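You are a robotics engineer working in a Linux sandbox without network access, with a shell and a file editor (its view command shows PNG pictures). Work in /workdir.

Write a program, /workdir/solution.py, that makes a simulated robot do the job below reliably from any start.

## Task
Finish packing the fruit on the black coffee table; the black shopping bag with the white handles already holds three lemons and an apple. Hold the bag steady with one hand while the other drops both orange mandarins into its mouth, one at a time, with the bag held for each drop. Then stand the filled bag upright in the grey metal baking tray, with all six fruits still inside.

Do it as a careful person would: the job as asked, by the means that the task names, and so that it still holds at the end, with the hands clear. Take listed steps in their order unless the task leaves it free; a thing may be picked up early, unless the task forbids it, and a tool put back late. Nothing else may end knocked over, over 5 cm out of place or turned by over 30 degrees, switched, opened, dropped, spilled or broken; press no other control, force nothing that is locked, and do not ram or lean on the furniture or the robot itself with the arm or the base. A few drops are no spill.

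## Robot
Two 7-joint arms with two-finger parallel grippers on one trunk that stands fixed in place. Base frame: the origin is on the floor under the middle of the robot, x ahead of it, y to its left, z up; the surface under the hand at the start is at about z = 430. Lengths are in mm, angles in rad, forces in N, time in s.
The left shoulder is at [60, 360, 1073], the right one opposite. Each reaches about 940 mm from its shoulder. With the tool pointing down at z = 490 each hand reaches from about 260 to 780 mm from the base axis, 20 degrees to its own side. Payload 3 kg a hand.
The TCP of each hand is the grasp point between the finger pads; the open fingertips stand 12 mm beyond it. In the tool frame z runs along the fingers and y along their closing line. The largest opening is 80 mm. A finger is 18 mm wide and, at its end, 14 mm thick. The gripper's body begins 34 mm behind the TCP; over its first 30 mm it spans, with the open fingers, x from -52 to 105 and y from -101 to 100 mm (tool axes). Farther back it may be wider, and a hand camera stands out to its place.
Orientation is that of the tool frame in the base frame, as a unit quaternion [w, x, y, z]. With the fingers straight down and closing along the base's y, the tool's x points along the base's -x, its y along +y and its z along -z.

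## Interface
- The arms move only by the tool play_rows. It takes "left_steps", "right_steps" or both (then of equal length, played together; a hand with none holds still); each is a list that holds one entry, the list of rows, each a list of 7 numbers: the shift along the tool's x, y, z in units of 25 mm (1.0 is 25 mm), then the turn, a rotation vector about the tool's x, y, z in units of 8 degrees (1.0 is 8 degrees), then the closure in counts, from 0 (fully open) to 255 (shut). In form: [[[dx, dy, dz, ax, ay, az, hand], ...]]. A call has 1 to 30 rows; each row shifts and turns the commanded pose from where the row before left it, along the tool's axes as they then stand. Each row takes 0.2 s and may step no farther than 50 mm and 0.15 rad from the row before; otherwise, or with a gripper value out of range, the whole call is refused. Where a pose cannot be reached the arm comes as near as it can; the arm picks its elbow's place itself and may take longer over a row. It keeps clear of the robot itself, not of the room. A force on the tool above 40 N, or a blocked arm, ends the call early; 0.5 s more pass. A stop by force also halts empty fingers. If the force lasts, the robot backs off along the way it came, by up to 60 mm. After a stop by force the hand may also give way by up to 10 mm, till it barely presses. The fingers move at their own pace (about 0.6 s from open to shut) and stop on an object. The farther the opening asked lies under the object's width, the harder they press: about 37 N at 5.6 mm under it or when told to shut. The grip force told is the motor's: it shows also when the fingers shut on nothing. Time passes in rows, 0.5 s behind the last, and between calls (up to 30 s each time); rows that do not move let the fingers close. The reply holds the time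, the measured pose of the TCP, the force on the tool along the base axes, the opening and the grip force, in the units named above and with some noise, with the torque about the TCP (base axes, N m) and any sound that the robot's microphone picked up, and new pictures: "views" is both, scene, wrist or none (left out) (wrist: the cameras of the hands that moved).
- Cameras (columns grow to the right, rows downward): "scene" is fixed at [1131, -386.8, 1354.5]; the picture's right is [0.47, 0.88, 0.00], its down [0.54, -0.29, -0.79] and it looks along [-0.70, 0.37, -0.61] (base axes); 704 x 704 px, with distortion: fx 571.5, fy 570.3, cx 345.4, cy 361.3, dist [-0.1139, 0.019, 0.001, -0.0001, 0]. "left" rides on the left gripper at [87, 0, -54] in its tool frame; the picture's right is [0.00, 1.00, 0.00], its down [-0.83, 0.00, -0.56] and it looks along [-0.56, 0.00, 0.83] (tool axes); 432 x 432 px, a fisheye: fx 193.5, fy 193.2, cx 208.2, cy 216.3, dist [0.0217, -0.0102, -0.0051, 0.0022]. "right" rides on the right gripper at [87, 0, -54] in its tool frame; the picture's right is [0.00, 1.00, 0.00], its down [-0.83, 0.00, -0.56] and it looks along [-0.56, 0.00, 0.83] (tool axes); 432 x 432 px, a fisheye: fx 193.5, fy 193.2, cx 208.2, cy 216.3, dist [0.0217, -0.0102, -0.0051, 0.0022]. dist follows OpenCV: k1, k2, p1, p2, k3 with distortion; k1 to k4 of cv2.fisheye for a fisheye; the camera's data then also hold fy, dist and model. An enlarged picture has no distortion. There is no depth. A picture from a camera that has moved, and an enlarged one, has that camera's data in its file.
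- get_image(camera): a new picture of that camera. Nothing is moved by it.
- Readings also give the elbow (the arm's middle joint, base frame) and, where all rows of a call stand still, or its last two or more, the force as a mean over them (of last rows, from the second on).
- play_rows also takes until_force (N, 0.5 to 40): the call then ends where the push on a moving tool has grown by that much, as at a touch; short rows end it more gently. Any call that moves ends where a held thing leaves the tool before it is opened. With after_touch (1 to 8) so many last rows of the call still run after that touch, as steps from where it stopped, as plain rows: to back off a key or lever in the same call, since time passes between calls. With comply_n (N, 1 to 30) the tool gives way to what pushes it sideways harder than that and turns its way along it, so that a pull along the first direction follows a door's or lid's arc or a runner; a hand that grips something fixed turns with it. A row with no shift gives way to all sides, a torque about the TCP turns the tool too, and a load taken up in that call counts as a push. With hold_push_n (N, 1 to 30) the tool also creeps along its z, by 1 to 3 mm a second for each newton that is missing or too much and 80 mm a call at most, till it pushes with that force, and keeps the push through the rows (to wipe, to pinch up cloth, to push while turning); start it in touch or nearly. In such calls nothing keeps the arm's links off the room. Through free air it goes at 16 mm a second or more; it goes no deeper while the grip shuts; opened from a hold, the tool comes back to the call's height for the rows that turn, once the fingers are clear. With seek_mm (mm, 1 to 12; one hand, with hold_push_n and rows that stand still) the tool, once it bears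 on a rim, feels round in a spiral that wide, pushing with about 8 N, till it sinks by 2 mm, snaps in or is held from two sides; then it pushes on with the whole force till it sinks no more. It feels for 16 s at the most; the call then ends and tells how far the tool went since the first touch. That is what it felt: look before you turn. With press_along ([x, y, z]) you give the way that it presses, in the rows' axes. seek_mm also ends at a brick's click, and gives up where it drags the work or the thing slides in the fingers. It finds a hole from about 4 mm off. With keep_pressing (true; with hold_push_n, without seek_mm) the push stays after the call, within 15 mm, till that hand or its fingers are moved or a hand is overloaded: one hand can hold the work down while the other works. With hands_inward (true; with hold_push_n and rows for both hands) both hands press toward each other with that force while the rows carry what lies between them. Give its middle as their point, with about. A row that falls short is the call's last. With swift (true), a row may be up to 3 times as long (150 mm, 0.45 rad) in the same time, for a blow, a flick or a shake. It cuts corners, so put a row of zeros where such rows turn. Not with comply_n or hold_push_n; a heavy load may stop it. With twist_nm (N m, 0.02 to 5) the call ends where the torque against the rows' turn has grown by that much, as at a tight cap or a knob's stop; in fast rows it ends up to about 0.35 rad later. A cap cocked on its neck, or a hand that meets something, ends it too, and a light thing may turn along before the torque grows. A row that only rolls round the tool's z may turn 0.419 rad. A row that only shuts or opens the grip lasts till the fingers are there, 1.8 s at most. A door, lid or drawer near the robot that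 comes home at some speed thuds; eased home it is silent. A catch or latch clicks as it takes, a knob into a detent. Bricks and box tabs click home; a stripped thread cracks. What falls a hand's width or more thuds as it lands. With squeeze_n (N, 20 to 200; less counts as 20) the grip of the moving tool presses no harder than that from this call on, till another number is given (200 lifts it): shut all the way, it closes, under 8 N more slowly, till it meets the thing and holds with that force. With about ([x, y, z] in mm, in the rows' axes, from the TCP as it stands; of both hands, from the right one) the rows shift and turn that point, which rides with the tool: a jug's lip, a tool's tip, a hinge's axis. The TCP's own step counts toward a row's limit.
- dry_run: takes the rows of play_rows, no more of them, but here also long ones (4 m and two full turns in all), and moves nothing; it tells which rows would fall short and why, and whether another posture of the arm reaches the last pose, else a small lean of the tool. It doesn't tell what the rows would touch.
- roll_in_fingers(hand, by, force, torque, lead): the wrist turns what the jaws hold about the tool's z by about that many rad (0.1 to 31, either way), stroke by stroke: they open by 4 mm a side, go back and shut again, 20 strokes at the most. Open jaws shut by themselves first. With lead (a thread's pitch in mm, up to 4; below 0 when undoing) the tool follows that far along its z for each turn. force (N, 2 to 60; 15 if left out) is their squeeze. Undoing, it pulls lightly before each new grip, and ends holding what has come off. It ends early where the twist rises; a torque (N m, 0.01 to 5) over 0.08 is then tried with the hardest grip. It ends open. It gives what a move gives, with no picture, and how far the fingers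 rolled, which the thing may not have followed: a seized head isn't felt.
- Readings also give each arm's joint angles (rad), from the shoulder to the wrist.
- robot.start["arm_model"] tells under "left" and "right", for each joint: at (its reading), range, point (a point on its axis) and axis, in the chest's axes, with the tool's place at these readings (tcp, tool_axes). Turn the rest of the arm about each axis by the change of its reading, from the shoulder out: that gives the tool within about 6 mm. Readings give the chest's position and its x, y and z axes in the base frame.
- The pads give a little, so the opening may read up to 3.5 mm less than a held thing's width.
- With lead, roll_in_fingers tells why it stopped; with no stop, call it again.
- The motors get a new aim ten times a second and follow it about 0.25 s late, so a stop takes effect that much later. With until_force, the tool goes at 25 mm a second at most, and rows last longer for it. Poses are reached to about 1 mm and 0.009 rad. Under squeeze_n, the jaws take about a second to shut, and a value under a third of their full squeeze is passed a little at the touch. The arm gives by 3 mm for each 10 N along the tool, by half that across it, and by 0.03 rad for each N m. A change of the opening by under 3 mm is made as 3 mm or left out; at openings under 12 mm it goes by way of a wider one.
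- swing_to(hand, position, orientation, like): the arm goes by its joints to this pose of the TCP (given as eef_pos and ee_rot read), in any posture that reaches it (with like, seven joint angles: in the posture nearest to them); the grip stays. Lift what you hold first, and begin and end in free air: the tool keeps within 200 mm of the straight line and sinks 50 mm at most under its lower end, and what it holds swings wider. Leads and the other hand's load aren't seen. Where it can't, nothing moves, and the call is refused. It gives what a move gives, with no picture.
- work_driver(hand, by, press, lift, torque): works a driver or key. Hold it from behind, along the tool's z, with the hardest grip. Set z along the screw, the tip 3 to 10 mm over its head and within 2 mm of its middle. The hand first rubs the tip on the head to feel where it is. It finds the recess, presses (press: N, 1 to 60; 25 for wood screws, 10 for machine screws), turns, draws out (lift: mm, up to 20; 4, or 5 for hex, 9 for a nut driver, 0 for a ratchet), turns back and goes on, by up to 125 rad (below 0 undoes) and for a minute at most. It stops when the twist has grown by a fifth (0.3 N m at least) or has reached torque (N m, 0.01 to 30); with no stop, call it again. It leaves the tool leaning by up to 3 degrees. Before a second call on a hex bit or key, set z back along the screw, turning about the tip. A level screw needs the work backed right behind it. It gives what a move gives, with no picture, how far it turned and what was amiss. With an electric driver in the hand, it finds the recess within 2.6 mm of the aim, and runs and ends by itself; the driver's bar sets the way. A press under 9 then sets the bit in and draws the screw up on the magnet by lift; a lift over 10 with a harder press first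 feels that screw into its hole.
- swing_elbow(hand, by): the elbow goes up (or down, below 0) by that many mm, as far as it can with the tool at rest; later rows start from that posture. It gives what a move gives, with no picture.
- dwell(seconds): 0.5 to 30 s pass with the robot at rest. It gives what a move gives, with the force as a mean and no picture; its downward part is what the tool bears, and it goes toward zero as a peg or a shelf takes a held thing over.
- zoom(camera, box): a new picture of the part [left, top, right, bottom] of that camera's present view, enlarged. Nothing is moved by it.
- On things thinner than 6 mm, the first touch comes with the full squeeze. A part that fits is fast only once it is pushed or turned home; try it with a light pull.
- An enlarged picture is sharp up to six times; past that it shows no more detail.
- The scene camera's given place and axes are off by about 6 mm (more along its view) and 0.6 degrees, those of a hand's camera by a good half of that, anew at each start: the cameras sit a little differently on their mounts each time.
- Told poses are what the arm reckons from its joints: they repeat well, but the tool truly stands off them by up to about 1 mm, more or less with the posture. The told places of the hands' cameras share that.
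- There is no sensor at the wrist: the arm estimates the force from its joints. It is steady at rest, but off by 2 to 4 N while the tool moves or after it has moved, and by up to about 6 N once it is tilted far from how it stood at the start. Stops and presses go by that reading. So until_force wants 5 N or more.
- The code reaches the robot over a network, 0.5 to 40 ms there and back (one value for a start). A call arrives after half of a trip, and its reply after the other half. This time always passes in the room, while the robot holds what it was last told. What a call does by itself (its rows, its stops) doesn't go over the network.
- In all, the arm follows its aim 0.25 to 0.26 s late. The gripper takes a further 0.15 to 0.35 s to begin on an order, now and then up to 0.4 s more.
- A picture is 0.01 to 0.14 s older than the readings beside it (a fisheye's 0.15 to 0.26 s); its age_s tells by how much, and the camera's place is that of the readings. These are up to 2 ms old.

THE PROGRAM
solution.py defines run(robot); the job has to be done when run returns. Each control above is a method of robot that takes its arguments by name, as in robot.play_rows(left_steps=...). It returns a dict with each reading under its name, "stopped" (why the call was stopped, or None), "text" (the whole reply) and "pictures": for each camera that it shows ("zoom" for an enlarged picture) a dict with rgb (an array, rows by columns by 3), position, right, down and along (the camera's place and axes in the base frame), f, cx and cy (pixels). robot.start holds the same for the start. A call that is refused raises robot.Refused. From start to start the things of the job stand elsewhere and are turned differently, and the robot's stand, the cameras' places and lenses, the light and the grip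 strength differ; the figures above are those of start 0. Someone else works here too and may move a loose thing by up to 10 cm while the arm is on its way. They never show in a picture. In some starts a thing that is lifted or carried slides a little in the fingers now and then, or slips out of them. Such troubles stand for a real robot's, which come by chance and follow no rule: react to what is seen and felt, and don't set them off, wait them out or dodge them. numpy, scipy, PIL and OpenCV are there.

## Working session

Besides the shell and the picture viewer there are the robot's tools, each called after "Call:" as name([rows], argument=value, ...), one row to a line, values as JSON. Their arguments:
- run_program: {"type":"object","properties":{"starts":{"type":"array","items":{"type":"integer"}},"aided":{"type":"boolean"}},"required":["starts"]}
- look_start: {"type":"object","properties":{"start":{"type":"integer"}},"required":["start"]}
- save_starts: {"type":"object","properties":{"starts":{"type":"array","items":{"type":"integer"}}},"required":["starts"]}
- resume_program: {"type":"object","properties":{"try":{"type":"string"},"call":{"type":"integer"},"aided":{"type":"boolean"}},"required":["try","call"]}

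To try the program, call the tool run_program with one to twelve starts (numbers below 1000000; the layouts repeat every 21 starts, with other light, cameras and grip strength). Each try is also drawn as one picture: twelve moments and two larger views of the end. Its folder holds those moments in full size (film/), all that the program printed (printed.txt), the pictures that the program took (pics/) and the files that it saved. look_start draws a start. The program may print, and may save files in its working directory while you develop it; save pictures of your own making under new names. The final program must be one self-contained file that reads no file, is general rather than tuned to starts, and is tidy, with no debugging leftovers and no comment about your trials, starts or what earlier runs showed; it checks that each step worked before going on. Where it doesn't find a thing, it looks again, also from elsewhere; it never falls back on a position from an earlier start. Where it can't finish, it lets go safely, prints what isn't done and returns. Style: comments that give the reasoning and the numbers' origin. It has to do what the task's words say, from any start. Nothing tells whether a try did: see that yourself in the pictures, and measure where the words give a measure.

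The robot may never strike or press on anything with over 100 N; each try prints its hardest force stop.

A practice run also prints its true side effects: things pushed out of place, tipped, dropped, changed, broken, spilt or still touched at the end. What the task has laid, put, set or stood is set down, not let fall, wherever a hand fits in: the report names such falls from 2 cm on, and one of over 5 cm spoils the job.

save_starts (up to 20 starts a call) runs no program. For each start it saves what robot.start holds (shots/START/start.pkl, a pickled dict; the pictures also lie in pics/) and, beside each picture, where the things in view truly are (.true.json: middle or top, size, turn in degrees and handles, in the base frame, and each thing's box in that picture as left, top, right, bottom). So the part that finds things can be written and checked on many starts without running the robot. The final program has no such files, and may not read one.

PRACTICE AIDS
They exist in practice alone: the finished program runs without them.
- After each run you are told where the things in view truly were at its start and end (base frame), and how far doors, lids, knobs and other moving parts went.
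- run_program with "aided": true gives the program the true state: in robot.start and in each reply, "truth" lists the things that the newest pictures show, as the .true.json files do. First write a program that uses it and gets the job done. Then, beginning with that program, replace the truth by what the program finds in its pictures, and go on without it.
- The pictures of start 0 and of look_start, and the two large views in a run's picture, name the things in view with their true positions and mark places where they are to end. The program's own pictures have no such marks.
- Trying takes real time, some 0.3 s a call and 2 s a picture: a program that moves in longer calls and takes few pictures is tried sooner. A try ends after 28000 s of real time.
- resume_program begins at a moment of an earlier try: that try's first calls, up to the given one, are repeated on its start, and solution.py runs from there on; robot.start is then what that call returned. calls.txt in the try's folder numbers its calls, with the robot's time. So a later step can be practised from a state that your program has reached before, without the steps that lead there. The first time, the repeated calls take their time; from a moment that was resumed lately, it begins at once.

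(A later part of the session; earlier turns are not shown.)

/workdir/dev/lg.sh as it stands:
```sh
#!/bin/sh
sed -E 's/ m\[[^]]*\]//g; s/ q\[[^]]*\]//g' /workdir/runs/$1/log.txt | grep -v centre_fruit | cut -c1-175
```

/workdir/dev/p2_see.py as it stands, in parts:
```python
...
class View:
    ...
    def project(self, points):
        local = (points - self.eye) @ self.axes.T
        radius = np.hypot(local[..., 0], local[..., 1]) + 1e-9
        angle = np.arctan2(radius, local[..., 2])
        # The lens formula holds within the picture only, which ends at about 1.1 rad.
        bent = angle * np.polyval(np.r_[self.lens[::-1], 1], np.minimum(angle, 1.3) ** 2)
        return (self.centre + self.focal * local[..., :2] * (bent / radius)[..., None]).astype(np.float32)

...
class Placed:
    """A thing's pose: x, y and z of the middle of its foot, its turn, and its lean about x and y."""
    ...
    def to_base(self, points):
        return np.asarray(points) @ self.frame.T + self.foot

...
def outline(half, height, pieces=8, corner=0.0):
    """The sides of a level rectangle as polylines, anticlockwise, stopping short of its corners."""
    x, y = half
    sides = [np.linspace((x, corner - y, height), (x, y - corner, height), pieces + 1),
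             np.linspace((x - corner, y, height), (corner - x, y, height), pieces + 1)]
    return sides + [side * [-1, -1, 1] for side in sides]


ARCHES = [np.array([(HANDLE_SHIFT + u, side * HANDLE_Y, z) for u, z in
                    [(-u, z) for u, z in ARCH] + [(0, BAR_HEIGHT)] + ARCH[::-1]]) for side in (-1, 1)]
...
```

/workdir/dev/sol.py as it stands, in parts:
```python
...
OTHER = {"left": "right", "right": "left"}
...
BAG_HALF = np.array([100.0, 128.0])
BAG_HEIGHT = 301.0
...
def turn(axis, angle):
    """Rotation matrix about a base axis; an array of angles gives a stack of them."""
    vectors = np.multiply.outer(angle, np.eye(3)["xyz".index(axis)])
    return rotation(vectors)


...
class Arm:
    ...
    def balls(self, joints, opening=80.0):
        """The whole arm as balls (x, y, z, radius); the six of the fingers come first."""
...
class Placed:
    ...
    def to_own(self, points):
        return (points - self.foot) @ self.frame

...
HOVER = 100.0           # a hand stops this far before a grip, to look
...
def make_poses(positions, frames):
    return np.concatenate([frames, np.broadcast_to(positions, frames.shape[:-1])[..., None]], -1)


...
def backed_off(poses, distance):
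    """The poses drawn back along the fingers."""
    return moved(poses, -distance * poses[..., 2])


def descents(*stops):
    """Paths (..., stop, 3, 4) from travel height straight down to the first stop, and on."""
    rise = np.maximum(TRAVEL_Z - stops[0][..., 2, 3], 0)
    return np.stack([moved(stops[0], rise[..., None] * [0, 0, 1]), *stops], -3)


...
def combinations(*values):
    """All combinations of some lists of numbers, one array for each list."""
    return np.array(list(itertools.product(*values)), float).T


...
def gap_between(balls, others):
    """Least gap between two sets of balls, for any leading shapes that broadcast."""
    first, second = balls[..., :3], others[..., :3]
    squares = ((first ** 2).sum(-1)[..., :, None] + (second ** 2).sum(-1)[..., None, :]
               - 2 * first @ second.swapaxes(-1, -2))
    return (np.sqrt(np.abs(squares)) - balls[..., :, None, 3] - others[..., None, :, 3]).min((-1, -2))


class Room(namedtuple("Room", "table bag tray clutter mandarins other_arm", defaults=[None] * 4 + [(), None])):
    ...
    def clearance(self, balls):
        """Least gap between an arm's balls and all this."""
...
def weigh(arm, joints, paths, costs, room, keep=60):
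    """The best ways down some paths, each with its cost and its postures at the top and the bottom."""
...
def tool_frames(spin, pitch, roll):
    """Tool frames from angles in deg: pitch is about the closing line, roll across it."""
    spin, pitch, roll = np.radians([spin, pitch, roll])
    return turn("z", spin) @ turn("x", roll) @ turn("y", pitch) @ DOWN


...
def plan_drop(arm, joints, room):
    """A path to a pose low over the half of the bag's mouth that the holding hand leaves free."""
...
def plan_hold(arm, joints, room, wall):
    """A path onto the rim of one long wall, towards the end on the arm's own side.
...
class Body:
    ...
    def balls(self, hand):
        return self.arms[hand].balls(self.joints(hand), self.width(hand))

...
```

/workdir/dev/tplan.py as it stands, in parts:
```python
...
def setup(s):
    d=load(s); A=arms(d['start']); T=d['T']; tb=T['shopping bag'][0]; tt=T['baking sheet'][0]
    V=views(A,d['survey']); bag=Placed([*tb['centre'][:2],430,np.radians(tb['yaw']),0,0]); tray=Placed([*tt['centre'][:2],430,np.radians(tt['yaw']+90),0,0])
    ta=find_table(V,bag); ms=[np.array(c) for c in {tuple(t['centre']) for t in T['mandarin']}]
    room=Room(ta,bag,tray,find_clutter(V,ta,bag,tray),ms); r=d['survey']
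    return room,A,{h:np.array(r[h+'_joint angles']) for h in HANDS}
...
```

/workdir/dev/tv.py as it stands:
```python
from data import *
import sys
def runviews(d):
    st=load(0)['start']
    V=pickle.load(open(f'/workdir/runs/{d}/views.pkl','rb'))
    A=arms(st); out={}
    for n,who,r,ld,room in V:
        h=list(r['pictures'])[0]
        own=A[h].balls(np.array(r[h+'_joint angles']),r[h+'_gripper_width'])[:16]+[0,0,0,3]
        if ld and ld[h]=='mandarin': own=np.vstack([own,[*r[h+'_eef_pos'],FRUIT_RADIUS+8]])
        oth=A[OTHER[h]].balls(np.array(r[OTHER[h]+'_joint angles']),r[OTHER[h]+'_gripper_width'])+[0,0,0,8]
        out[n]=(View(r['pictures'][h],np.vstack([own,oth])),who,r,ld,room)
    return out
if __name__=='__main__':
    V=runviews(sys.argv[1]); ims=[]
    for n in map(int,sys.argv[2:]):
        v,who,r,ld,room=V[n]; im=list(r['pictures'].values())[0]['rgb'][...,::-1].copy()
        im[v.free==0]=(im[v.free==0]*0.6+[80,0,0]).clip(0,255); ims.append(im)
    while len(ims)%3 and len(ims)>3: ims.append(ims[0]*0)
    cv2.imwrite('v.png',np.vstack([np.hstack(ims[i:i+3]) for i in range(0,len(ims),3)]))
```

```bash
cd /workdir/dev; for r in 38 39 19 28 29; do echo == $r; ./lg.sh 016_start$r | awk '/plan_carry/{f=1} f' | grep -E "^  |sight.*left|see_bag.*left|STOP" | sed -E 's/get_i view<[a-z_<]* +//' | cut -c1-130; done
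```

```text
== 38
     plan_carry (8.0, [530.8, -365.8, 434.0, 105.7, 0.0], [[1.0, 24.0, 1.0, -15.0, 15.0, 9.0], [-1.0, -24.0, 0.0, 15.0, 15.0, 0.0]
102 t184 left s[396, 181, 619, -1, 0] b[529, -365, 439, 15, 0] 
     find_bag ([392.5, 174.5, 431.2, -0.9, 1.3], 0.88, 24)
     upright [395.2, 182.3, 429.7, -0.9, 0.0]
106 t189 left s[396, 181, 619, -1, 0] b[529, -365, 439, 15, 0] 
     find_bag ([402.7, 178.0, 432.6, -2.1, 1.5], 1.0, 19)
109 t194 left s[396, 181, 619, -1, 0] b[529, -365, 439, 15, 0] 
     sight ([-0.0, 0.4, 0.0], [-0.6, 1.0, -1.0], [395.2, 182.3, 430.0, -0.9, 0.0])
112 t195 left s[384, 184, 642, -1, 4] b[529, -365, 439, 15, 0] 
     sight ([-8.2, 1.0, 0.0], [0.1, -1.9, -1.0], [395.2, 182.3, 458.0, -0.9, 0.0])
115 t198 left s[390, 182, 619, -1, 0] b[529, -365, 439, 15, 0] 
     sight ([-8.4, 1.5, -3.2], [-0.7, 0.5, -1.3], [395.2, 182.3, 430.0, -0.9, 0.0])
118 t199 left s[389, 183, 645, -1, 0] b[529, -365, 439, 15, 0] 
     sight ([1.6, 1.5, -7.9], [-0.9, 1.5, -1.0], [386.8, 182.4, 463.0, -1.2, 0.0])
122 t207 left s[457, -92, 647, 53, 2] b[529, -365, 439, 15, 0] 
     sight ([-0.0, 1.7, 1.1], [0.3, -4.2, -0.4], [458.8, -91.7, 463.0, 52.3, 0.0])
126 t216 left s[530, -371, 648, 106, 3] b[529, -365, 439, 15, 0] 
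     sight ([1.3, 1.7, -3.3], [0.8, -2.8, -0.3], [530.8, -365.8, 463.0, 105.7, 0.0])
     find_tray ([527.5, -363.7, 430.1, -75.1, 0.0], 1.0, 28)
131 t223 left s[529, -370, 623, 106, 0] b[529, -365, 439, 15, 0] 
     find_bag ([538.5, -376.2, 435.1, 105.5, 2.1], 0.96, 24)
     upright [527.7, -367.2, 435.2, 105.5, 0.0]
     find_bag ([537.7, -363.7, 433.9, 106.0, 1.5], 1.0, 24)
     upright [528.8, -366.5, 431.6, 106.1, 0.0]
     find_tray ([525.5, -362.5, 430.0, -74.8, 0.0], 0.9, 21)
     find_mandarins []
     find_bag ([534.9, -366.6, 429.6, 106.2, 0.9], 1.0, 24)
     upright [530.2, -366.2, 429.0, 106.3, 0.0]
     count_fruit 5
     stands_in_tray (np.True_, [530.2, -366.2, 434.0, 106.3, 0.0], [530.8, -365.8, 425.2, -74.3, 0.0])
== 39
     plan_carry (8.7, [506.4, -318.6, 434.0, 101.9, 0.0], [[1.0, 0.0, 1.0, -30.0, 15.0, 0.0], [-1.0, 0.0, 0.0, 30.0, 15.0, 0.0]])
79 t164 left s[367, 223, 619, 5, 0] b[505, -318, 439, 12, 0] 
     find_bag ([367.4, 228.0, 431.2, 5.0, 1.3], 0.96, 24)
     upright [371.1, 221.6, 428.9, 5.2, 0.0]
83 t169 left s[367, 223, 619, 5, 0] b[505, -318, 439, 12, 0] 
     find_bag ([376.3, 214.9, 426.2, 5.3, 1.7], 0.85, 20)
86 t174 left s[367, 223, 619, 5, 0] b[505, -318, 439, 12, 0] 
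     sight ([-0.2, -1.1, 0.8], [-0.4, -0.3, -1.0], [371.1, 221.6, 430.0, 5.2, 0.0])
89 t176 left s[362, 224, 641, 5, 1] b[505, -318, 439, 12, 0] 
     sight ([-4.9, -0.5, -6.6], [-0.9, -2.9, -1.3], [371.1, 221.6, 458.0, 5.2, 0.0])
92 t178 left s[363, 222, 619, 6, 0] b[505, -318, 439, 12, 0] 
     sight ([-5.8, -0.8, -1.0], [-0.5, -0.5, 0.0], [371.1, 221.6, 430.0, 5.2, 0.0])
95 t180 left s[362, 223, 646, 6, 0] b[505, -318, 439, 12, 0] 
     sight ([1.1, -3.1, 0.5], [0.7, -1.6, -1.7], [365.6, 221.1, 463.0, 6.3, 0.0])
99 t188 left s[433, -54, 648, 54, 1] b[505, -318, 439, 12, 0] 
     sight ([1.1, -2.8, -5.4], [0.4, -0.9, -1.4], [436.0, -48.8, 463.0, 54.1, 0.0])
103 t197 left s[508, -325, 646, 101, 2] b[505, -318, 439, 12, 0] 
     sight ([3.6, 0.1, -9.4], [-0.2, -0.1, -0.6], [506.4, -318.6, 463.0, 101.9, 0.0])
     find_tray ([504.9, -325.6, 430.5, -73.9, 0.0], 0.85, 13)
108 t204 left s[509, -325, 623, 102, 0] b[505, -318, 439, 12, 0] 
     find_bag ([519.2, -312.6, 431.4, -77.9, 2.2], 0.96, 24)
     upright [507.1, -303.9, 430.6, -77.9, 0.0]
     find_bag ([521.4, -326.7, 433.1, 102.3, 1.8], 1.0, 24)
     upright [510.5, -325.8, 430.5, 101.8, 0.0]
     find_tray ([498.4, -316.4, 430.2, -78.0, 0.0], 1.0, 21)
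     find_mandarins []
     find_bag ([523.8, -326.5, 432.4, 102.5, 2.0], 1.0, 24)
     upright [511.7, -327.1, 428.2, 101.9, 0.0]
     count_fruit 6
     stands_in_tray (np.True_, [511.7, -327.1, 434.0, 101.9, 0.0], [506.4, -318.6, 425.2, -78.1, 0.0])
== 19
     plan_carry (7.2, [567.7, -359.2, 434.0, -37.3, 0.0], [[1.0, -24.0, 0.0, 45.0, 30.0, -9.0], [-1.0, 24.0, 0.0, 15.0, 30.0, 0.0]
69 t130 left s[399, 181, 619, -1, 0] b[565, -360, 439, 54, 0] 
     find_bag ([398.8, 189.0, 425.0, -0.3, 1.3], 1.0, 24)
     upright [396.7, 180.3, 426.1, -0.5, 0.0]
73 t135 left s[399, 181, 619, -1, 0] b[565, -360, 439, 54, 0] 
     find_bag ([363.6, 196.5, 432.0, -0.2, 6.2], 0.86, 22)
76 t137 left s[399, 181, 619, -1, 0] b[565, -360, 439, 54, 0] 
     sight ([2.7, 0.4, 0.3], [0.6, 2.0, 0.4], [396.7, 180.3, 430.0, -0.5, 0.0])
79 t139 left s[390, 181, 643, -1, 3] b[565, -360, 439, 54, 0] 
     sight ([0.3, 0.7, -4.9], [0.6, 4.9, 0.6], [396.7, 180.3, 458.0, -0.5, 0.0])
82 t141 left s[389, 180, 619, 1, 0] b[565, -360, 439, 54, 0] 
     sight ([-8.7, -0.3, -0.6], [2.9, 2.7, 1.7], [396.7, 180.3, 430.0, -0.5, 0.0])
85 t142 left s[388, 181, 641, 1, 0] b[565, -360, 439, 54, 0] 
     sight ([4.8, -0.3, -6.3], [2.0, 3.7, 0.6], [385.4, 180.4, 458.0, 0.8, 0.0])
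88 t145 left s[387, 181, 619, 1, 0] b[565, -360, 439, 54, 0] 
     sight ([2.6, 0.7, -0.7], [3.0, 4.5, 0.6], [385.4, 180.4, 430.0, 0.8, 0.0])
91 t146 left s[387, 181, 646, 1, 0] b[565, -360, 439, 54, 0] 
     sight ([2.0, 0.3, -6.8], [3.2, 4.1, 0.3], [385.3, 180.4, 463.0, 1.0, 0.0])
95 t154 left s[479, -89, 648, -18, 0] b[565, -360, 439, 54, 0] 
     sight ([1.0, 0.2, -2.8], [1.0, 3.1, -0.3], [476.5, -89.4, 463.0, -18.2, 0.0])
99 t163 left s[571, -356, 649, -37, 1] b[565, -360, 439, 54, 0] 
     sight ([1.7, 2.6, -5.7], [2.7, 6.9, -0.1], [567.7, -359.2, 463.0, -37.3, 0.0])
     find_tray ([563.9, -362.1, 430.9, -39.1, 0.0], 0.72, 29)
106 t170 left s[570, -357, 623, -36, 0] b[565, -360, 439, 54, 0] 
     find_bag ([574.9, -354.3, 429.9, -36.0, 1.4], 1.0, 24)
     upright [567.5, -353.4, 429.8, -36.3, 0.0]
     find_bag ([560.0, -360.8, 438.9, -35.8, 1.3], 0.92, 24)
     upright [567.1, -359.0, 439.5, -35.7, 0.0]
     find_tray ([609.8, -352.2, 430.0, 55.3, 0.0], 0.74, 19)
     find_mandarins []
     find_bag ([574.1, -355.9, 440.7, -35.7, 1.1], 1.0, 24)
     upright [568.6, -358.3, 439.9, -35.6, 0.0]
     count_fruit 6
     stands_in_tray (np.True_, [568.6, -358.3, 434.0, -35.6, 0.0], [567.7, -359.2, 436.9, -37.3, 0.0])
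== 28
     plan_carry (3.6, [578.1, -281.6, 434.0, 7.6, 0.0], [[1.0, 0.0, 0.0, 30.0, 30.0, 0.0], [-1.0, 0.0, 0.0, 15.0, 30.0, 0.0]])
83 t162 left s[441, 315, 619, 0, 0] b[578, -284, 439, -82, 0] 
     find_bag ([436.4, 319.1, 428.1, 0.0, 0.9], 1.0, 24)
     upright [439.2, 313.6, 428.9, -0.2, 0.0]
87 t167 left s[441, 315, 619, 0, 0] b[578, -284, 439, -82, 0] 
     find_bag ([426.1, 328.2, 435.6, 0.7, 3.3], 0.91, 22)
90 t171 left s[441, 315, 619, 0, 0] b[578, -284, 439, -82, 0] 
     sight ([-3.6, 2.1, -3.8], [0.7, -1.9, 1.6], [439.2, 313.6, 430.0, -0.2, 0.0])
93 t172 left s[433, 315, 641, 0, 3] b[578, -284, 439, -82, 0] 
     sight ([0.2, 1.4, -8.7], [1.4, 4.6, 2.0], [439.2, 313.6, 458.0, -0.2, 0.0])
96 t175 left s[436, 315, 619, -1, 0] b[578, -284, 439, -82, 0] 
     sight ([-6.1, 1.1, -1.5], [0.8, -1.2, 0.5], [439.2, 313.6, 430.0, -0.2, 0.0])
99 t176 left s[433, 315, 646, -1, 1] b[578, -284, 439, -82, 0] 
     sight ([-4.6, 1.7, -7.3], [2.2, 3.3, 2.8], [436.7, 313.7, 463.0, -1.3, 0.0])
103 t184 left s[502, 15, 648, 4, 1] b[578, -284, 439, -82, 0] 
     sight ([-5.9, -1.1, -3.6], [-1.0, -0.5, 0.2], [507.4, 16.0, 463.0, 3.1, 0.0])
107 t192 left s[571, -281, 648, 8, 1] b[578, -284, 439, -82, 0] 
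     sight ([-9.8, 3.3, -4.0], [2.8, -2.4, 1.9], [578.1, -281.6, 463.0, 7.6, 0.0])
     find_tray ([575.2, -285.3, 429.0, 7.7, 0.0], 1.0, 23)
112 t199 left s[571, -279, 623, 7, 0] b[578, -284, 439, -82, 0] 
     find_bag ([572.8, -275.7, 431.2, 6.9, 0.8], 1.0, 24)
     upright [569.5, -278.9, 431.3, 6.8, 0.0]
     find_bag ([568.3, -290.3, 430.5, 6.6, 1.8], 1.0, 22)
     upright [566.9, -280.5, 429.5, 6.9, 0.0]
     find_tray ([571.2, -269.8, 429.7, 8.7, 0.0], 1.0, 14)
     find_mandarins []
     find_bag ([570.9, -276.9, 429.2, 6.5, 0.7], 1.0, 24)
     upright [568.3, -279.1, 429.3, 6.5, 0.0]
     count_fruit 6
     stands_in_tray (np.True_, [568.3, -279.1, 434.0, 6.5, 0.0], [578.1, -281.6, 427.6, 7.6, 0.0])
== 29
     plan_carry (3.4, [588.1, 251.8, 434.0, 186.0, 0.0], [[-1.0, 0.0, 1.0, 30.0, 30.0, 0.0], [1.0, 0.0, 1.0, 15.0, 30.0, 0.0]])
97 t185 left s[685, -280, 619, 180, 0] b[587, 251, 439, -83, 0] 
     find_bag ([692.5, -287.9, 436.7, 180.0, 2.1], 1.0, 24)
     upright [682.4, -282.4, 435.5, 180.1, 0.0]
101 t190 left s[685, -280, 619, 180, 0] b[587, 251, 439, -83, 0] 
     find_bag ([682.3, -300.0, 433.5, 178.6, 2.2], 0.77, 22)
104 t192 left s[685, -280, 619, 180, 0] b[587, 251, 439, -83, 0] 
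     sight ([-0.9, 1.4, 4.5], [3.5, -0.5, -1.0], [682.4, -282.4, 430.0, 180.1, 0.0])
107 t194 left s[683, -279, 642, 180, 1] b[587, 251, 439, -83, 0] 
     sight ([0.2, 1.5, -2.1], [1.6, -1.6, -1.1], [682.4, -282.4, 458.0, 180.1, 0.0])
110 t196 left s[682, -279, 619, 178, 0] b[587, 251, 439, -83, 0] 
     sight ([2.0, 0.3, 1.4], [2.4, 0.4, -2.1], [682.4, -282.4, 430.0, 180.1, 0.0])
113 t198 left s[679, -278, 646, 178, 1] b[587, 251, 439, -83, 0] 
     sight ([-5.0, 0.9, -2.4], [1.2, -1.5, -1.4], [679.6, -282.4, 463.0, 179.0, 0.0])
116 t204 left s[632, -13, 648, -179, 2] b[587, 251, 439, -83, 0] 
     sight ([2.5, 3.4, 0.2], [2.4, 1.5, -2.1], [633.8, -15.3, 463.0, 182.5, 0.0])
119 t211 left s[585, 254, 648, -175, 2] b[587, 251, 439, -83, 0] 
     sight ([2.1, 4.4, -2.9], [0.6, -1.7, -2.8], [588.1, 251.8, 463.0, 186.0, 0.0])
     find_tray ([590.8, 250.4, 430.5, 5.7, 0.0], 1.0, 23)
124 t217 left s[586, 256, 623, -177, 0] b[587, 251, 439, -84, 0] 
     find_bag ([589.3, 248.2, 436.1, 183.8, 1.1], 1.0, 24)
     upright [583.6, 252.0, 435.9, 183.9, 0.0]
     find_bag ([584.4, 254.9, 439.8, 183.5, 1.0], 1.0, 24)
     upright [582.6, 249.8, 438.9, 183.3, 0.0]
     find_tray ([589.1, 238.7, 429.8, 6.5, 0.0], 0.92, 13)
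     find_mandarins []
     find_bag ([585.8, 251.8, 439.5, 183.0, 0.5], 1.0, 24)
     upright [583.1, 250.5, 439.2, 183.0, 0.0]
     count_fruit 6
     stands_in_tray (np.True_, [583.1, 250.5, 434.0, 183.0, 0.0], [588.1, 251.8, 436.6, 6.0, 0.0])
```

```bash
cd /workdir/dev; cat sets.py | head -40; cat data.py | head -40; ./lg.sh 016_start19 | grep -B8 -A6 REFUSED
```

```text
from tv import *
def T(r,name):
    t=[t for t in r['truth'] if t['name']==name]; return t[0] if t else None
def bagp(t): return Placed([*t['centre'][:2],t['centre'][2]-189,np.radians(t['yaw']),0,0])
def trayp(t): return Placed([*t['centre'][:2],430,np.radians(t['yaw']+90),0,0])
def sets(pattern='01[23]_start*',old=True):
    """(name, kind, views, bag truth, tray truth)"""
    if old:
      for s in sorted(FILES):
        d=load(s); A=arms(d['start']); b=bagp(d['T']['shopping bag'][0]); t=trayp(d['T']['baking sheet'][0])
        yield f'o{s}','survey',views(A,d['survey']),b,t
    for f in sorted(glob.glob(f'/workdir/runs/{pattern}/views.pkl')):
        name=f.split('/')[3]; V=runviews(name); groups=[]; b=t=None
        for n,(v,who,r,ld,room) in V.items():
            tb,tt=T(r,'shopping bag'),T(r,'baking sheet')
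            b=tb or b; t=tt or t
            if b is None or t is None: continue
            h=list(r['pictures'])[0]; z=r[h+'_eef_pos'][2]
            kind=('survey' if who.startswith('view<survey') else 'extra' if 'survey' in who else 'tray' if 'measure_tray' in who else ('hover' if z>830 else 'grip') if 'see_bag' in who else 'carry' if who.startswith('view<carry') else 'end' if who.startswith('view<stand') else 'other')
            if groups and groups[-1][1]==kind and n-groups[-1][5]<=(5 if kind=='tray' else 1): groups[-1][2].append(v); groups[-1][5]=n
            else: groups.append([f'{name[1:3]}s{name[9:]}:{n}',kind,[v],b,t,n])
        for g in groups:
            if g[3]['tilt']<3: yield g[0],g[1],g[2],bagp(g[3]),trayp(g[4])
import pickle,glob,numpy as np,cv2
import sol
from sol import *
np.set_printoptions(precision=1,suppress=True,linewidth=200)
FILES={int(f.split('start')[1].split('/')[0]):f for f in glob.glob('/workdir/runs/00[79]_start*/data.pkl')}
def load(s): return pickle.load(open(FILES[s],'rb'))
def arms(st): return {h:Arm(h,st) for h in HANDS}
def views(A,r):
    out=[]
    for h in HANDS:
        own=A[h].balls(np.array(r[h+'_joint angles']),r[h+'_gripper_width']); oth=A[OTHER[h]].balls(np.array(r[OTHER[h]+'_joint angles']))
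        own=own[:16]+[0,0,0,3]
        out.append(View(r['pictures'][h],np.vstack([own,oth+[0,0,0,8]])))
    return out
     sight ([1.0, 0.2, -2.8], [1.0, 3.1, -0.3], [476.5, -89.4, 463.0, -18.2, 0.0])
97 t158 play_ move_bag<stand_in_tray<advance  | l [571, -121, 818] w0.0 F[0, 2, -5] | r [496, -349, 816] w0.0 F[-1, 0, -4] 
98 t163 play_ move_bag<stand_in_tray<advance  | l [633, -261, 819] w0.0 F[0, -1, -4] | r [521, -472, 817] w0.0 F[1, -1, -4] 
99 t163 get_i view<sight<check_hanging<stand_in_tray<advan  left s[571, -356, 649, -37, 1] b[565, -360, 439, 54, 0] 
100 t163 get_i view<sight<check_hanging<stand_in_tray<advan  right s[571, -357, 649, -37, 1] b[565, -360, 439, 54, 0] 
     sight ([1.7, 2.6, -5.7], [2.7, 6.9, -0.1], [567.7, -359.2, 463.0, -37.3, 0.0])
     find_tray ([563.9, -362.1, 430.9, -39.1, 0.0], 0.72, 29)
101 t164 play_ move_bag<stand_in_tray<advance  | l [633, -260, 817] w0.0 F[0, -1, -6] | r [522, -473, 818] w0.0 F[0, 0, -5] 
102 play_rows move_bag<stand_in_tray<advance REFUSED row 1 steps farther than a row can; nothing moved
103 t166 play_ set_down<recover<advance  | l [631, -259, 794] w0.0 F[-1, 0, -6] | r [522, -473, 792] w0.0 F[1, -2, 2] 
104 t169 play_ set_grip<release<recover<advance  | l [631, -258, 794] w80.0 F[0, 1, -2] | r [522, -473, 792] w79.7 F[1, -2, 2] 
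105 t170 play_ release<recover<advance  | l [647, -210, 880] w80.0 F[-2, 0, -2] | r [491, -513, 878] w79.7 F[0, -2, 0] 
106 t170 get_i view<see_bag<release<recover<advance  left s[570, -357, 623, -36, 0] b[565, -360, 439, 54, 0] 
107 t170 get_i view<see_bag<release<recover<advance  right s[570, -357, 623, -36, 0] b[565, -360, 439, 54, 0] 
     find_bag ([574.9, -354.3, 429.9, -36.0, 1.4], 1.0, 24)
```

```bash
cd /workdir/dev; cat > tov.py <<'EOF'
# tov.py RUN calls.. : views with the true (green) and believed (red) bag drawn in
from sets import *
import sys
def truebag(r):
    for t in r.get('truth',[]):
        if t['name']=='shopping bag': return Placed([*t['centre'][:2],t['centre'][2]-189,np.radians(t['yaw']),0,0])
def draw(im,v,bag,col,S):
    for line in ARCHES+outline(BAG_HALF,BAG_HEIGHT):
        cv2.polylines(im,[np.round((v.project(bag.to_base(line))+0.5)*S).astype(np.int32)],False,col,1,cv2.LINE_AA)
if __name__=='__main__':
    V=runviews(sys.argv[1]); ims=[]; S=2
    for n in map(int,sys.argv[2:]):
        v,who,r,ld,room=V[n]; im=list(r['pictures'].values())[0]['rgb'][...,::-1].copy()
        im[v.free==0]=(im[v.free==0]*0.7+[60,0,0]).clip(0,255); im=cv2.resize(im,None,fx=S,fy=S,interpolation=cv2.INTER_CUBIC)
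        if truebag(r): draw(im,v,truebag(r),(0,255,0),S)
        if room and room[1] is not None: draw(im,v,Placed(room[1]),(0,0,255),S)
        ims.append(im)
    while len(ims)%2: ims.append(ims[0]*0)
    cv2.imwrite('v.png',np.vstack([np.hstack(ims[i:i+2]) for i in range(0,len(ims),2)]))
EOF
python3 tov.py 016_start39 7 8
```

```text
(no output)
```

View /workdir/dev/v.png

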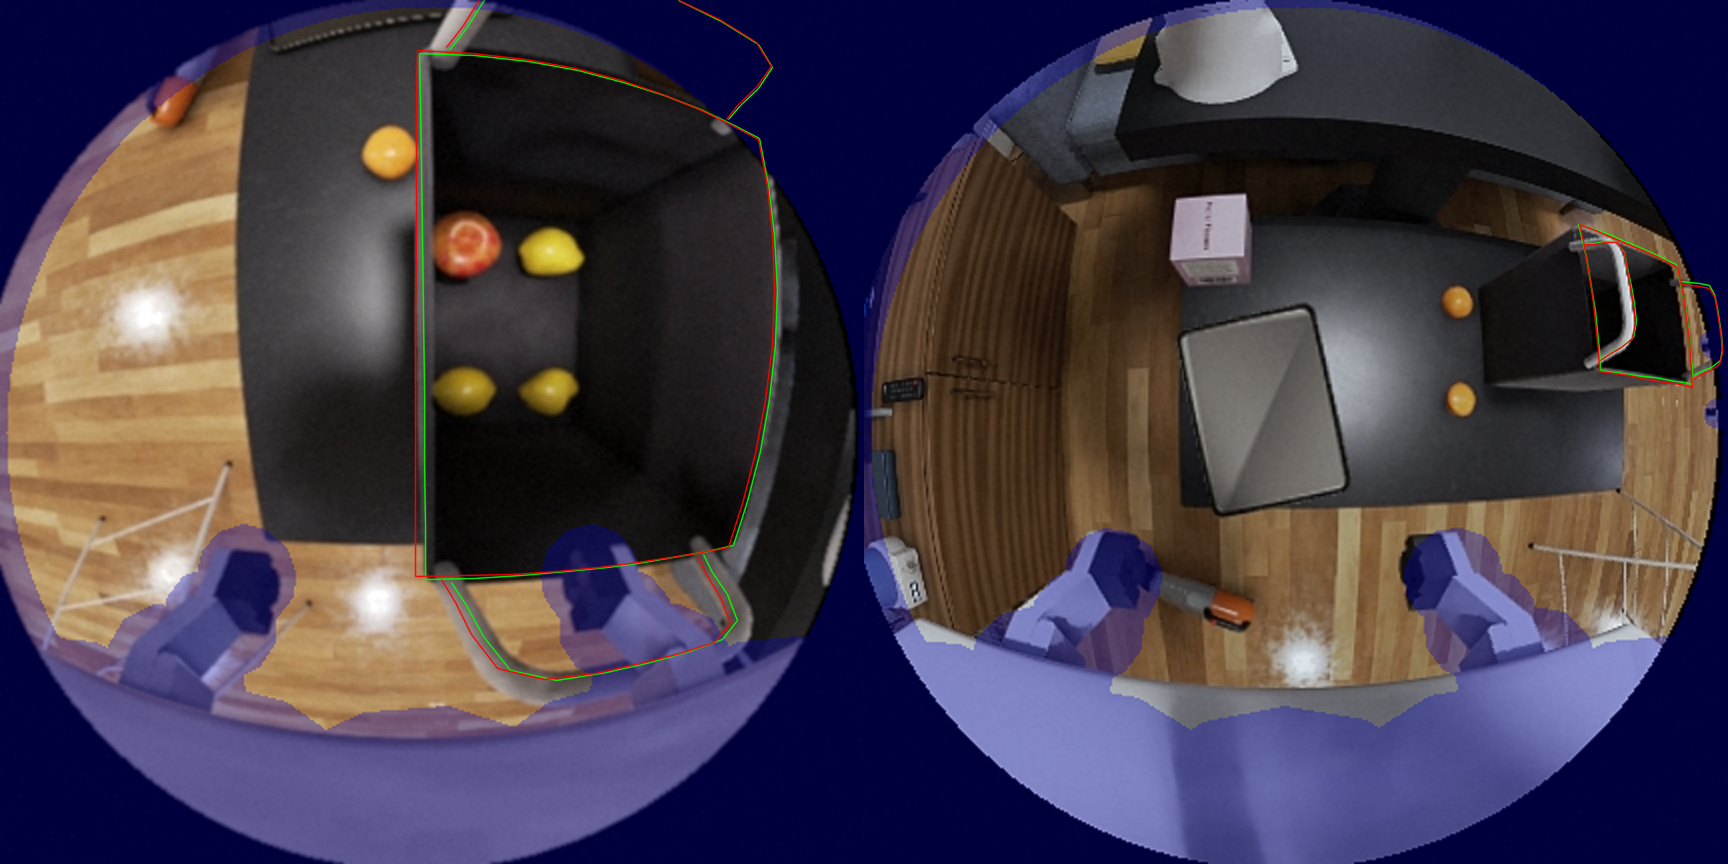

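```bash
cd /workdir/dev; cat tplan2.py; cat lay.py | head -40; cat tplan3.py
```

```text
from tplan import *
for s in map(int,sys.argv[1:]):
    room,A,Q=setup(s); ho='left' if room.bag.foot[1]>0 else 'right'; dr=OTHER[ho]; t0=time.time()
    for wall in (-1,1):
        hp=plan_hold(A[ho],Q[ho],room._replace(other_arm=A[dr].balls(Q[dr])),wall)
        if hp is None: print(s,wall,'NO HOLD'); continue
        rh=room._replace(other_arm=A[ho].balls(hp.bottom,4)); g=hp.path[-1]
        o='%d %2d hold %.1f %s z%s x%.0f'%(s,wall,hp.cost,room.bag.to_own(g[:,3]).round(),(room.bag.frame.T@g[:,2]*57).round()[1],(room.bag.frame.T@g[:,0])[1])
        t=time.time(); p=plan_drop(A[dr],Q[dr],rh); t=time.time()-t
        o+=' | drop '+('NONE' if p is None else '%.1f %s z%s gap %.0f %.1fs'%(p.cost,room.bag.to_own(p.path[-1][:,3]).round(),(room.bag.frame.T@p.path[-1][:,2]*57).round()[:2],gap_between(A[dr].balls(p.bottom),rh.other_arm),t))
        o+=' | pick'
        for m in room.mandarins:
            p=plan_pick(A[dr],Q[dr],rh,m); o+=' NONE' if p is None else ' %.1f'%p.cost
        print(o)
import pickle,glob,numpy as np
D={}
for f in glob.glob('../runs/00[79]_start*/data.pkl'):
    s=int(f.split('start')[1].split('/')[0]); D[s]=pickle.load(open(f,'rb'))
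for s in sorted(D):
    T=D[s]['T']
    def u(n):
        o=[]
        for t in T.get(n,[]):
            c=(int(t['centre'][0]),int(t['centre'][1]),int(t['yaw']))
            if c not in o:o.append(c)
        return o
    print(s,'bag',u('shopping bag'),'tray',u('baking sheet'),'m',u('mandarin'),'box',u('facial tissues box'),[k for k in T if k not in('shopping bag','baking sheet','mandarin','facial tissues box','lemon','apple')])
from tplan import *
for s in map(int,sys.argv[1:]):
    room,A,Q=setup(s); t=time.time(); room=room._replace(mandarins=[])
    c=plan_carry(A,Q,room,Placed([*room.tray.foot[:2],434,room.tray.yaw,0,0]),0)
    if c: print(s,'carry %.1f'%c.cost,'swing %.0f'%np.degrees(c.end.yaw-room.bag.yaw),'way %.1f'%plan_way(room,room.bag,c.end)[0],[('%.1f'%c.plans[h].cost,np.array(c.rings[h]).astype(int).tolist()) for h in HANDS],'%.1fs'%(time.time()-t))
    else: print(s,'carry NONE')
```

```bash
cd /workdir/dev; cat tplan.py | head -30; python3 lay.py | cut -c1-170; cat > t26.py <<'EOF'
from tplan import *
import sol
room,A,Q=setup(13)
for dx in (0,2,-3):
  rm=room._replace(bag=Placed(room.bag.pose+[dx,0,0,np.radians(-1.3),0,0]))
  hp=plan_hold(A['left'],Q['left'],rm._replace(other_arm=A['right'].balls(Q['right'])),1)
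  rh=rm._replace(other_arm=A['left'].balls(hp.bottom))
  W=sol.weigh
  def w(arm,joints,paths,costs,room,keep=60):
    for k in (60,600):
        o=W(arm,joints,paths,costs,room,k); print(dx,'keep',k,len(o.index),o.cost[:5])
    return o
  sol.weigh=w
  p=plan_drop(A['right'],Q['right'],rh); sol.weigh=W
  if p: print(rm.bag.to_own(p.path[-1][:,3]),p.path[-1][:,2]*57,np.round(p.bottom,2).tolist(),np.round(p.top,2).tolist(), rh.clearance(A['right'].balls(p.bottom)))
print(A['right'].limits)
EOF
python3 t26.py
```

```text
from data import *
import time,sys
def desc(p):
    g=p[-1]; return 'z%s x%s'%((g[:,2]*57).round()[:2],(g[:2,0]).round(1))
def qs(q): return np.array2string(q,precision=1)
def setup(s):
    d=load(s); A=arms(d['start']); T=d['T']; tb=T['shopping bag'][0]; tt=T['baking sheet'][0]
    V=views(A,d['survey']); bag=Placed([*tb['centre'][:2],430,np.radians(tb['yaw']),0,0]); tray=Placed([*tt['centre'][:2],430,np.radians(tt['yaw']+90),0,0])
    ta=find_table(V,bag); ms=[np.array(c) for c in {tuple(t['centre']) for t in T['mandarin']}]
    room=Room(ta,bag,tray,find_clutter(V,ta,bag,tray),ms); r=d['survey']
    return room,A,{h:np.array(r[h+'_joint angles']) for h in HANDS}
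if __name__=='__main__':
  for s in map(int,sys.argv[1:]):
    room,A,Q=setup(s); ho='left' if room.bag.foot[1]>0 else 'right'; dr=OTHER[ho]; print('---',s); t0=time.time()
    def show(name,h,p):
        if p is None: print(' ',name,'NONE'); return
        print(' ',name,'%.1f'%p.cost,p.path[-1][:,3].round(),desc(p.path),qs(p.bottom),'gap %.0f'%room._replace(mandarins=[]).clearance(A[h].balls(p.bottom)))
    hp=plan_hold(A[ho],Q[ho],room._replace(other_arm=A[dr].balls(Q[dr]))); rh=room._replace(other_arm=A[ho].balls(hp.bottom))
    for i,m in enumerate(room.mandarins):
        p=plan_pick(A[dr],Q[dr],rh,m)
        if p is None or p.cost>2.5: show('pick',dr,p); show('  other',ho,plan_pick(A[ho],Q[ho],room._replace(other_arm=A[dr].balls(Q[dr])),m))
        p=plan_drop(A[dr],p.top if p else Q[dr],rh,2*i-1)
        if p is None or p.cost>2.5: show('drop',dr,p)
    t=time.time(); c=plan_carry(A,Q,room._replace(mandarins=[]),Placed([*room.tray.foot[:2],434,room.tray.yaw,0,0]))
    if c: print('  carry %.1f'%c.cost,np.array(plan_carry.info),desc(c.plans['left'].path),'|',desc(c.plans['right'].path),'%.1fs %.1fs'%(t-t0,time.time()-t))
    else: print('  carry NONE')
0 bag [(371, 180, 0)] tray [(581, -319, 81)] m [(464, -14, 3), (289, -79, -33)] box [] []
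1 bag [(499, 180, 0)] tray [(603, -350, 97)] m [(529, -72, 129), (413, -24, 95)] box [] []
2 bag [(440, 283, 0)] tray [(629, -242, -97)] m [(590, 87, 142), (401, 90, -95)] box [] []
3 bag [(491, 180, 0)] tray [(541, -260, 90)] m [(585, -31, -10), (348, -38, -66)] box [] []
4 bag [(472, 130, 0)] tray [(445, -297, -1)] m [(631, -81, 61), (496, -81, 138)] box [] []
5 bag [(440, 318, 0)] tray [(583, -251, -23)] m [(528, 67, 162), (383, 22, 66)] box [] []
6 bag [(440, 294, 0)] tray [(574, -137, 174)] m [(580, 54, 0), (359, 94, -18)] box [] []
7 bag [(440, 314, 0)] tray [(578, -284, -82)] m [(598, 227, -176), (385, 116, -153)] box [] []
8 bag [(691, -280, 180)] tray [(587, 251, -84)] m [(522, -185, 140), (605, -89, 91)] box [] []
9 bag [(486, 230, 0)] tray [(536, -210, 90)] m [(616, 21, 166), (527, 30, -68)] box [] []
10 bag [(440, 330, 0)] tray [(527, -328, -96)] m [(600, 19, 15), (377, 121, -22)] box [] []
11 bag [(504, 180, 0)] tray [(554, -260, 90)] m [(644, -60, 0), (436, -23, 156)] box [] []
12 bag [(440, 224, 0)] tray [(568, -295, 6)] m [(557, -32, 23), (343, 23, 52)] box [] []
13 bag [(333, 230, 0)] tray [(457, -258, 9)] m [(544, -25, 64), (370, 36, 0)] box [] []
14 bag [(440, 289, 0)] tray [(586, -207, 75)] m [(612, 47, 17), (433, 78, -122)] box [] []
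15 bag [(440, 299, 0)] tray [(607, -213, 2)] m [(586, 106, -6), (346, 92, 54)] box [] []
16 bag [(482, 130, 0)] tray [(532, -310, 90)] m [(671, -60, 138), (507, -72, -142)] box [] []
17 bag [(395, 180, 0)] tray [(529, -365, 15)] m [(588, 19, -173), (353, -29, -109)] box [] []
18 bag [(356, 230, 0)] tray [(505, -318, 12)] m [(484, 36, -155), (301, 41, 51)] box [] []
19 bag [(399, 180, 0)] tray [(565, -360, 54)] m [(546, 15, -96), (359, -29, 54)] box [] []
20 bag [(440, 243, 0)] tray [(490, -197, 90)] m [(541, 54, 94), (357, 57, 11)] box [] []
21 bag [(371, 180, 0)] tray [(581, -319, 81)] m [(464, -14, 3), (289, -79, -33)] box [] []
22 bag [(499, 180, 0)] tray [(603, -350, 97)] m [(529, -72, 129), (413, -24, 95)] box [] []
29 bag [(691, -280, -180)] tray [(587, 251, -83)] m [(522, -185, 141), (605, -89, 91)] box [] []
0 keep 60 1 [8.7]
0 keep 600 2 [8.7 9.8]
[-38. -50. 361.] [ 40.5   9.5 -38.9] [2.29, 1.04, -0.99, 2.24, -0.22, 0.03, 0.99] [2.74, 0.73, -1.34, 2.42, -0.28, 0.29, 0.91] 18.380889127676284
2 keep 60 1 [8.6]
2 keep 600 2 [8.6 9.6]
[-38. -50. 361.] [ 40.5   9.5 -38.9] [2.29, 1.04, -0.99, 2.24, -0.22, 0.02, 0.99] [2.74, 0.74, -1.34, 2.42, -0.27, 0.29, 0.91] 18.380889127676284
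-3 keep 60 1 [8.9]
-3 keep 600 2 [ 8.9 10. ]
[-38. -50. 361.] [ 40.5   9.5 -38.9] [2.3, 1.04, -0.99, 2.24, -0.23, 0.03, 1.0] [2.75, 0.73, -1.34, 2.42, -0.28, 0.3, 0.92] 18.380889127676284
[[-2.9  2.9]
 [-1.7  1.7]
 [-2.9  2.9]
 [ 0.1  3. ]
 [-2.9  2.9]
 [-0.6  3.1]
 [-3.6  2.1]]
```

```bash
cd /workdir/dev; cat > t27.py <<'EOF'
from tplan import *
import sol
def drop_opts(arm, joints, room):
    away_x, away_y = -np.sign(room.bag.to_own(room.other_arm[:2, :3].mean(0))[:2])
    C=x, y, height, lean_x, lean_y, spin = combinations((0,38), (0, 25,50), (50, 90, 120), (-15,0,15, 30, 45), (0, 15, 30,45,60), range(0, 360, 30))
    frames = room.bag.frame @ tool_frames(0 * x, away_x * lean_x, -away_y * lean_y) @ turn("z", np.radians(spin))
    drops = make_poses(room.bag.to_base(np.c_[away_x * x, away_y * y, BAG_HEIGHT + height]), frames)
    costs = height / 60 + (y / 30) ** 2 + (frames[:, 2, 1] / 0.4) ** 2
    o=weigh(arm, joints, descents(backed_off(drops, HOVER), drops), costs, room,300)
    return C.T[o.index],o,costs[o.index]
for s in map(int,sys.argv[1:]):
    room,A,Q=setup(s); ho='left' if room.bag.foot[1]>0 else 'right'; dr=OTHER[ho]
    for wall in (-1,1):
        hp=plan_hold(A[ho],Q[ho],room._replace(other_arm=A[dr].balls(Q[dr])),wall)
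        if hp is None: continue
        rh=room._replace(other_arm=A[ho].balls(hp.bottom))
        C,o,c=drop_opts(A[dr],Q[dr],rh); print(s,wall,'hold %.1f'%hp.cost,np.round(hp.bottom,1).tolist(),len(C))
        for i in range(min(4,len(C))): print('   ',C[i].astype(int).tolist(),'%.1f/%.1f'%(c[i],o.cost[i]),np.round(o.bottom[i],1).tolist(),'gap %.0f'%gap_between(A[dr].balls(o.bottom[i]),rh.other_arm))
EOF
python3 t27.py 13 17 18 0 2 4 8
```

```text
13 1 hold 5.0 [-0.3, 0.6, 0.4, 2.7, 0.1, -0.1, 1.5] 5
    [38, 50, 50, 30, 15, 300] 4.1/9.2 [2.0, 0.8, -0.7, 2.3, 0.1, -0.1, 0.5] gap 41
    [38, 50, 50, 45, 15, 300] 4.9/9.9 [2.3, 1.1, -1.0, 2.2, -0.2, -0.0, 1.0] gap 54
    [38, 50, 90, 45, 15, 300] 5.6/10.4 [2.3, 1.0, -1.0, 2.3, -0.3, 0.0, 1.0] gap 28
    [38, 50, 90, 45, 30, 300] 4.8/11.8 [2.4, 1.2, -1.3, 2.2, -1.0, -0.3, 2.0] gap 34
17 -1 hold 10.9 [1.1, 0.5, -0.4, 2.9, -0.1, -0.0, -0.7] 266
    [38, 0, 120, 30, 0, 180] 2.0/3.0 [0.7, 0.8, 0.3, 1.4, 0.2, 1.3, -2.4] gap 38
    [38, 0, 120, 30, 0, 180] 2.0/3.0 [0.4, 0.9, 0.6, 1.4, -0.0, 1.2, -2.2] gap 38
    [38, 0, 120, 30, 15, 180] 2.4/3.1 [0.5, 0.8, 0.4, 1.6, 0.3, 1.0, -2.6] gap 43
    [38, 0, 120, 30, 15, 180] 2.4/3.1 [0.3, 0.9, 0.7, 1.6, 0.1, 1.0, -2.4] gap 43
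17 1 hold 4.8 [-0.3, 0.7, 0.5, 2.5, 0.2, 0.0, 1.5] 65
    [38, 25, 50, 30, 15, 300] 2.0/5.1 [1.8, 0.8, -0.7, 2.3, 0.1, -0.2, 0.3] gap 43
    [38, 25, 50, 30, 15, 300] 2.0/5.5 [1.8, 0.8, -0.7, 2.3, -0.1, -0.2, 0.5] gap 43
    [38, 50, 50, 30, 15, 300] 4.1/6.5 [1.8, 0.8, -0.7, 2.3, 0.1, -0.2, 0.3] gap 55
    [38, 50, 50, 30, 15, 300] 4.1/6.6 [1.8, 0.8, -0.7, 2.3, -0.1, -0.2, 0.5] gap 55
18 1 hold 4.9 [-0.5, 0.6, 0.5, 2.6, -0.1, -0.0, 1.6] 108
    [38, 25, 50, 30, 15, 300] 2.0/5.3 [1.9, 0.9, -0.7, 2.1, 0.1, -0.0, 0.4] gap 39
    [38, 25, 50, 30, 15, 300] 2.0/6.1 [1.9, 0.8, -0.7, 2.1, -0.2, -0.0, 0.7] gap 39
    [38, 50, 50, 30, 15, 300] 4.1/6.4 [1.9, 0.8, -0.7, 2.2, 0.1, -0.1, 0.4] gap 52
    [38, 50, 90, 30, 30, 300] 4.4/6.4 [1.9, 0.7, -0.6, 2.3, 0.2, -0.4, 0.4] gap 39
0 1 hold 4.9 [-0.3, 0.6, 0.5, 2.6, 0.2, -0.0, 1.5] 49
    [38, 25, 50, 30, 15, 300] 2.0/6.0 [1.9, 0.8, -0.7, 2.3, 0.1, -0.1, 0.4] gap 42
    [38, 50, 50, 30, 15, 300] 4.1/6.9 [1.9, 0.8, -0.7, 2.4, 0.1, -0.2, 0.3] gap 54
    [38, 50, 50, 30, 15, 300] 4.1/7.1 [1.9, 0.8, -0.7, 2.4, -0.1, -0.2, 0.5] gap 54
    [38, 50, 90, 15, 30, 300] 4.3/7.3 [1.0, 0.5, 0.0, 2.5, 0.0, -0.4, 0.1] gap 30
2 1 hold 4.8 [-0.5, 0.7, 0.4, 2.4, 0.2, 0.2, 1.2] 212
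    [38, 0, 50, 15, 30, 300] 0.9/3.4 [1.1, 0.9, -0.0, 1.8, -0.0, -0.1, 0.1] gap 33
    [38, 0, 50, 15, 30, 300] 0.9/3.4 [1.1, 0.9, -0.0, 1.8, -0.3, -0.1, 0.4] gap 33
    [38, 25, 90, 30, 30, 300] 2.3/3.4 [1.6, 0.9, -0.5, 2.0, 0.2, -0.2, 0.3] gap 37
    [38, 0, 50, 15, 30, 300] 0.9/3.4 [1.1, 0.9, 0.0, 1.8, 0.3, -0.1, -0.2] gap 33
4 -1 hold 4.8 [0.2, 0.5, 0.3, 2.7, 0.4, -0.2, 1.7] 283
    [38, 0, 90, 15, 15, 240] 1.5/1.9 [0.5, 0.7, 0.3, 1.7, 0.2, 0.8, -1.6] gap 49
    [38, 0, 90, 15, 15, 240] 1.5/1.9 [0.3, 0.8, 0.6, 1.7, -0.0, 0.7, -1.4] gap 49
    [38, 0, 90, 30, 30, 60] 1.6/2.0 [0.3, 0.9, 0.5, 1.6, 0.4, 0.9, 1.3] gap 51
    [38, 0, 90, 30, 30, 60] 1.6/2.0 [0.6, 0.8, 0.1, 1.6, 0.8, 1.1, 1.1] gap 51
4 1 hold 4.8 [-0.1, 0.7, 0.4, 2.2, 0.2, 0.2, 1.6] 71
    [38, 25, 50, 30, 15, 300] 2.0/4.2 [1.5, 0.8, -0.6, 2.3, -0.1, -0.3, 0.3] gap 40
    [38, 25, 50, 30, 15, 300] 2.0/4.3 [1.5, 0.8, -0.5, 2.3, 0.2, -0.3, 0.1] gap 40
    [38, 25, 50, 30, 15, 300] 2.0/4.7 [1.6, 0.8, -0.7, 2.2, -0.5, -0.3, 0.7] gap 40
    [38, 50, 50, 30, 15, 300] 4.1/6.5 [1.5, 0.7, -0.5, 2.3, 0.2, -0.3, 0.0] gap 53
8 -1 hold 4.3 [-0.2, 1.1, 0.2, 1.3, 0.1, 0.8, 1.4] 175
    [38, 0, 90, 45, 30, 240] 2.0/3.4 [1.2, 1.3, -0.6, 1.1, -0.0, 0.0, 0.5] gap 36
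    [38, 0, 90, 45, 30, 240] 2.0/3.4 [1.2, 1.4, -0.7, 1.1, 0.2, 0.0, 0.3] gap 36
    [38, 0, 90, 45, 45, 240] 1.5/3.4 [1.2, 1.4, -0.6, 1.1, 0.0, -0.2, 0.6] gap 42
    [38, 0, 90, 45, 45, 240] 1.5/3.4 [1.1, 1.4, -0.6, 1.1, 0.1, -0.2, 0.5] gap 42
8 1 hold 4.7 [-0.4, 0.7, 0.4, 2.2, 0.2, 0.3, 1.3] 7
    [0, 25, 120, 0, 60, 90] 2.7/4.2 [0.5, 1.3, 0.5, 0.8, 0.8, 0.6, 1.5] gap 38
    [38, 25, 120, -15, 60, 90] 2.8/4.7 [0.5, 1.5, 0.7, 0.7, 0.5, 0.3, 1.6] gap 39
    [0, 25, 120, 0, 45, 90] 2.7/5.0 [0.6, 1.3, 0.2, 0.7, 0.6, 0.7, 1.8] gap 38
    [0, 25, 120, 0, 45, 120] 3.5/5.8 [0.5, 1.4, 0.5, 0.7, 0.3, 0.7, 1.4] gap 33
```

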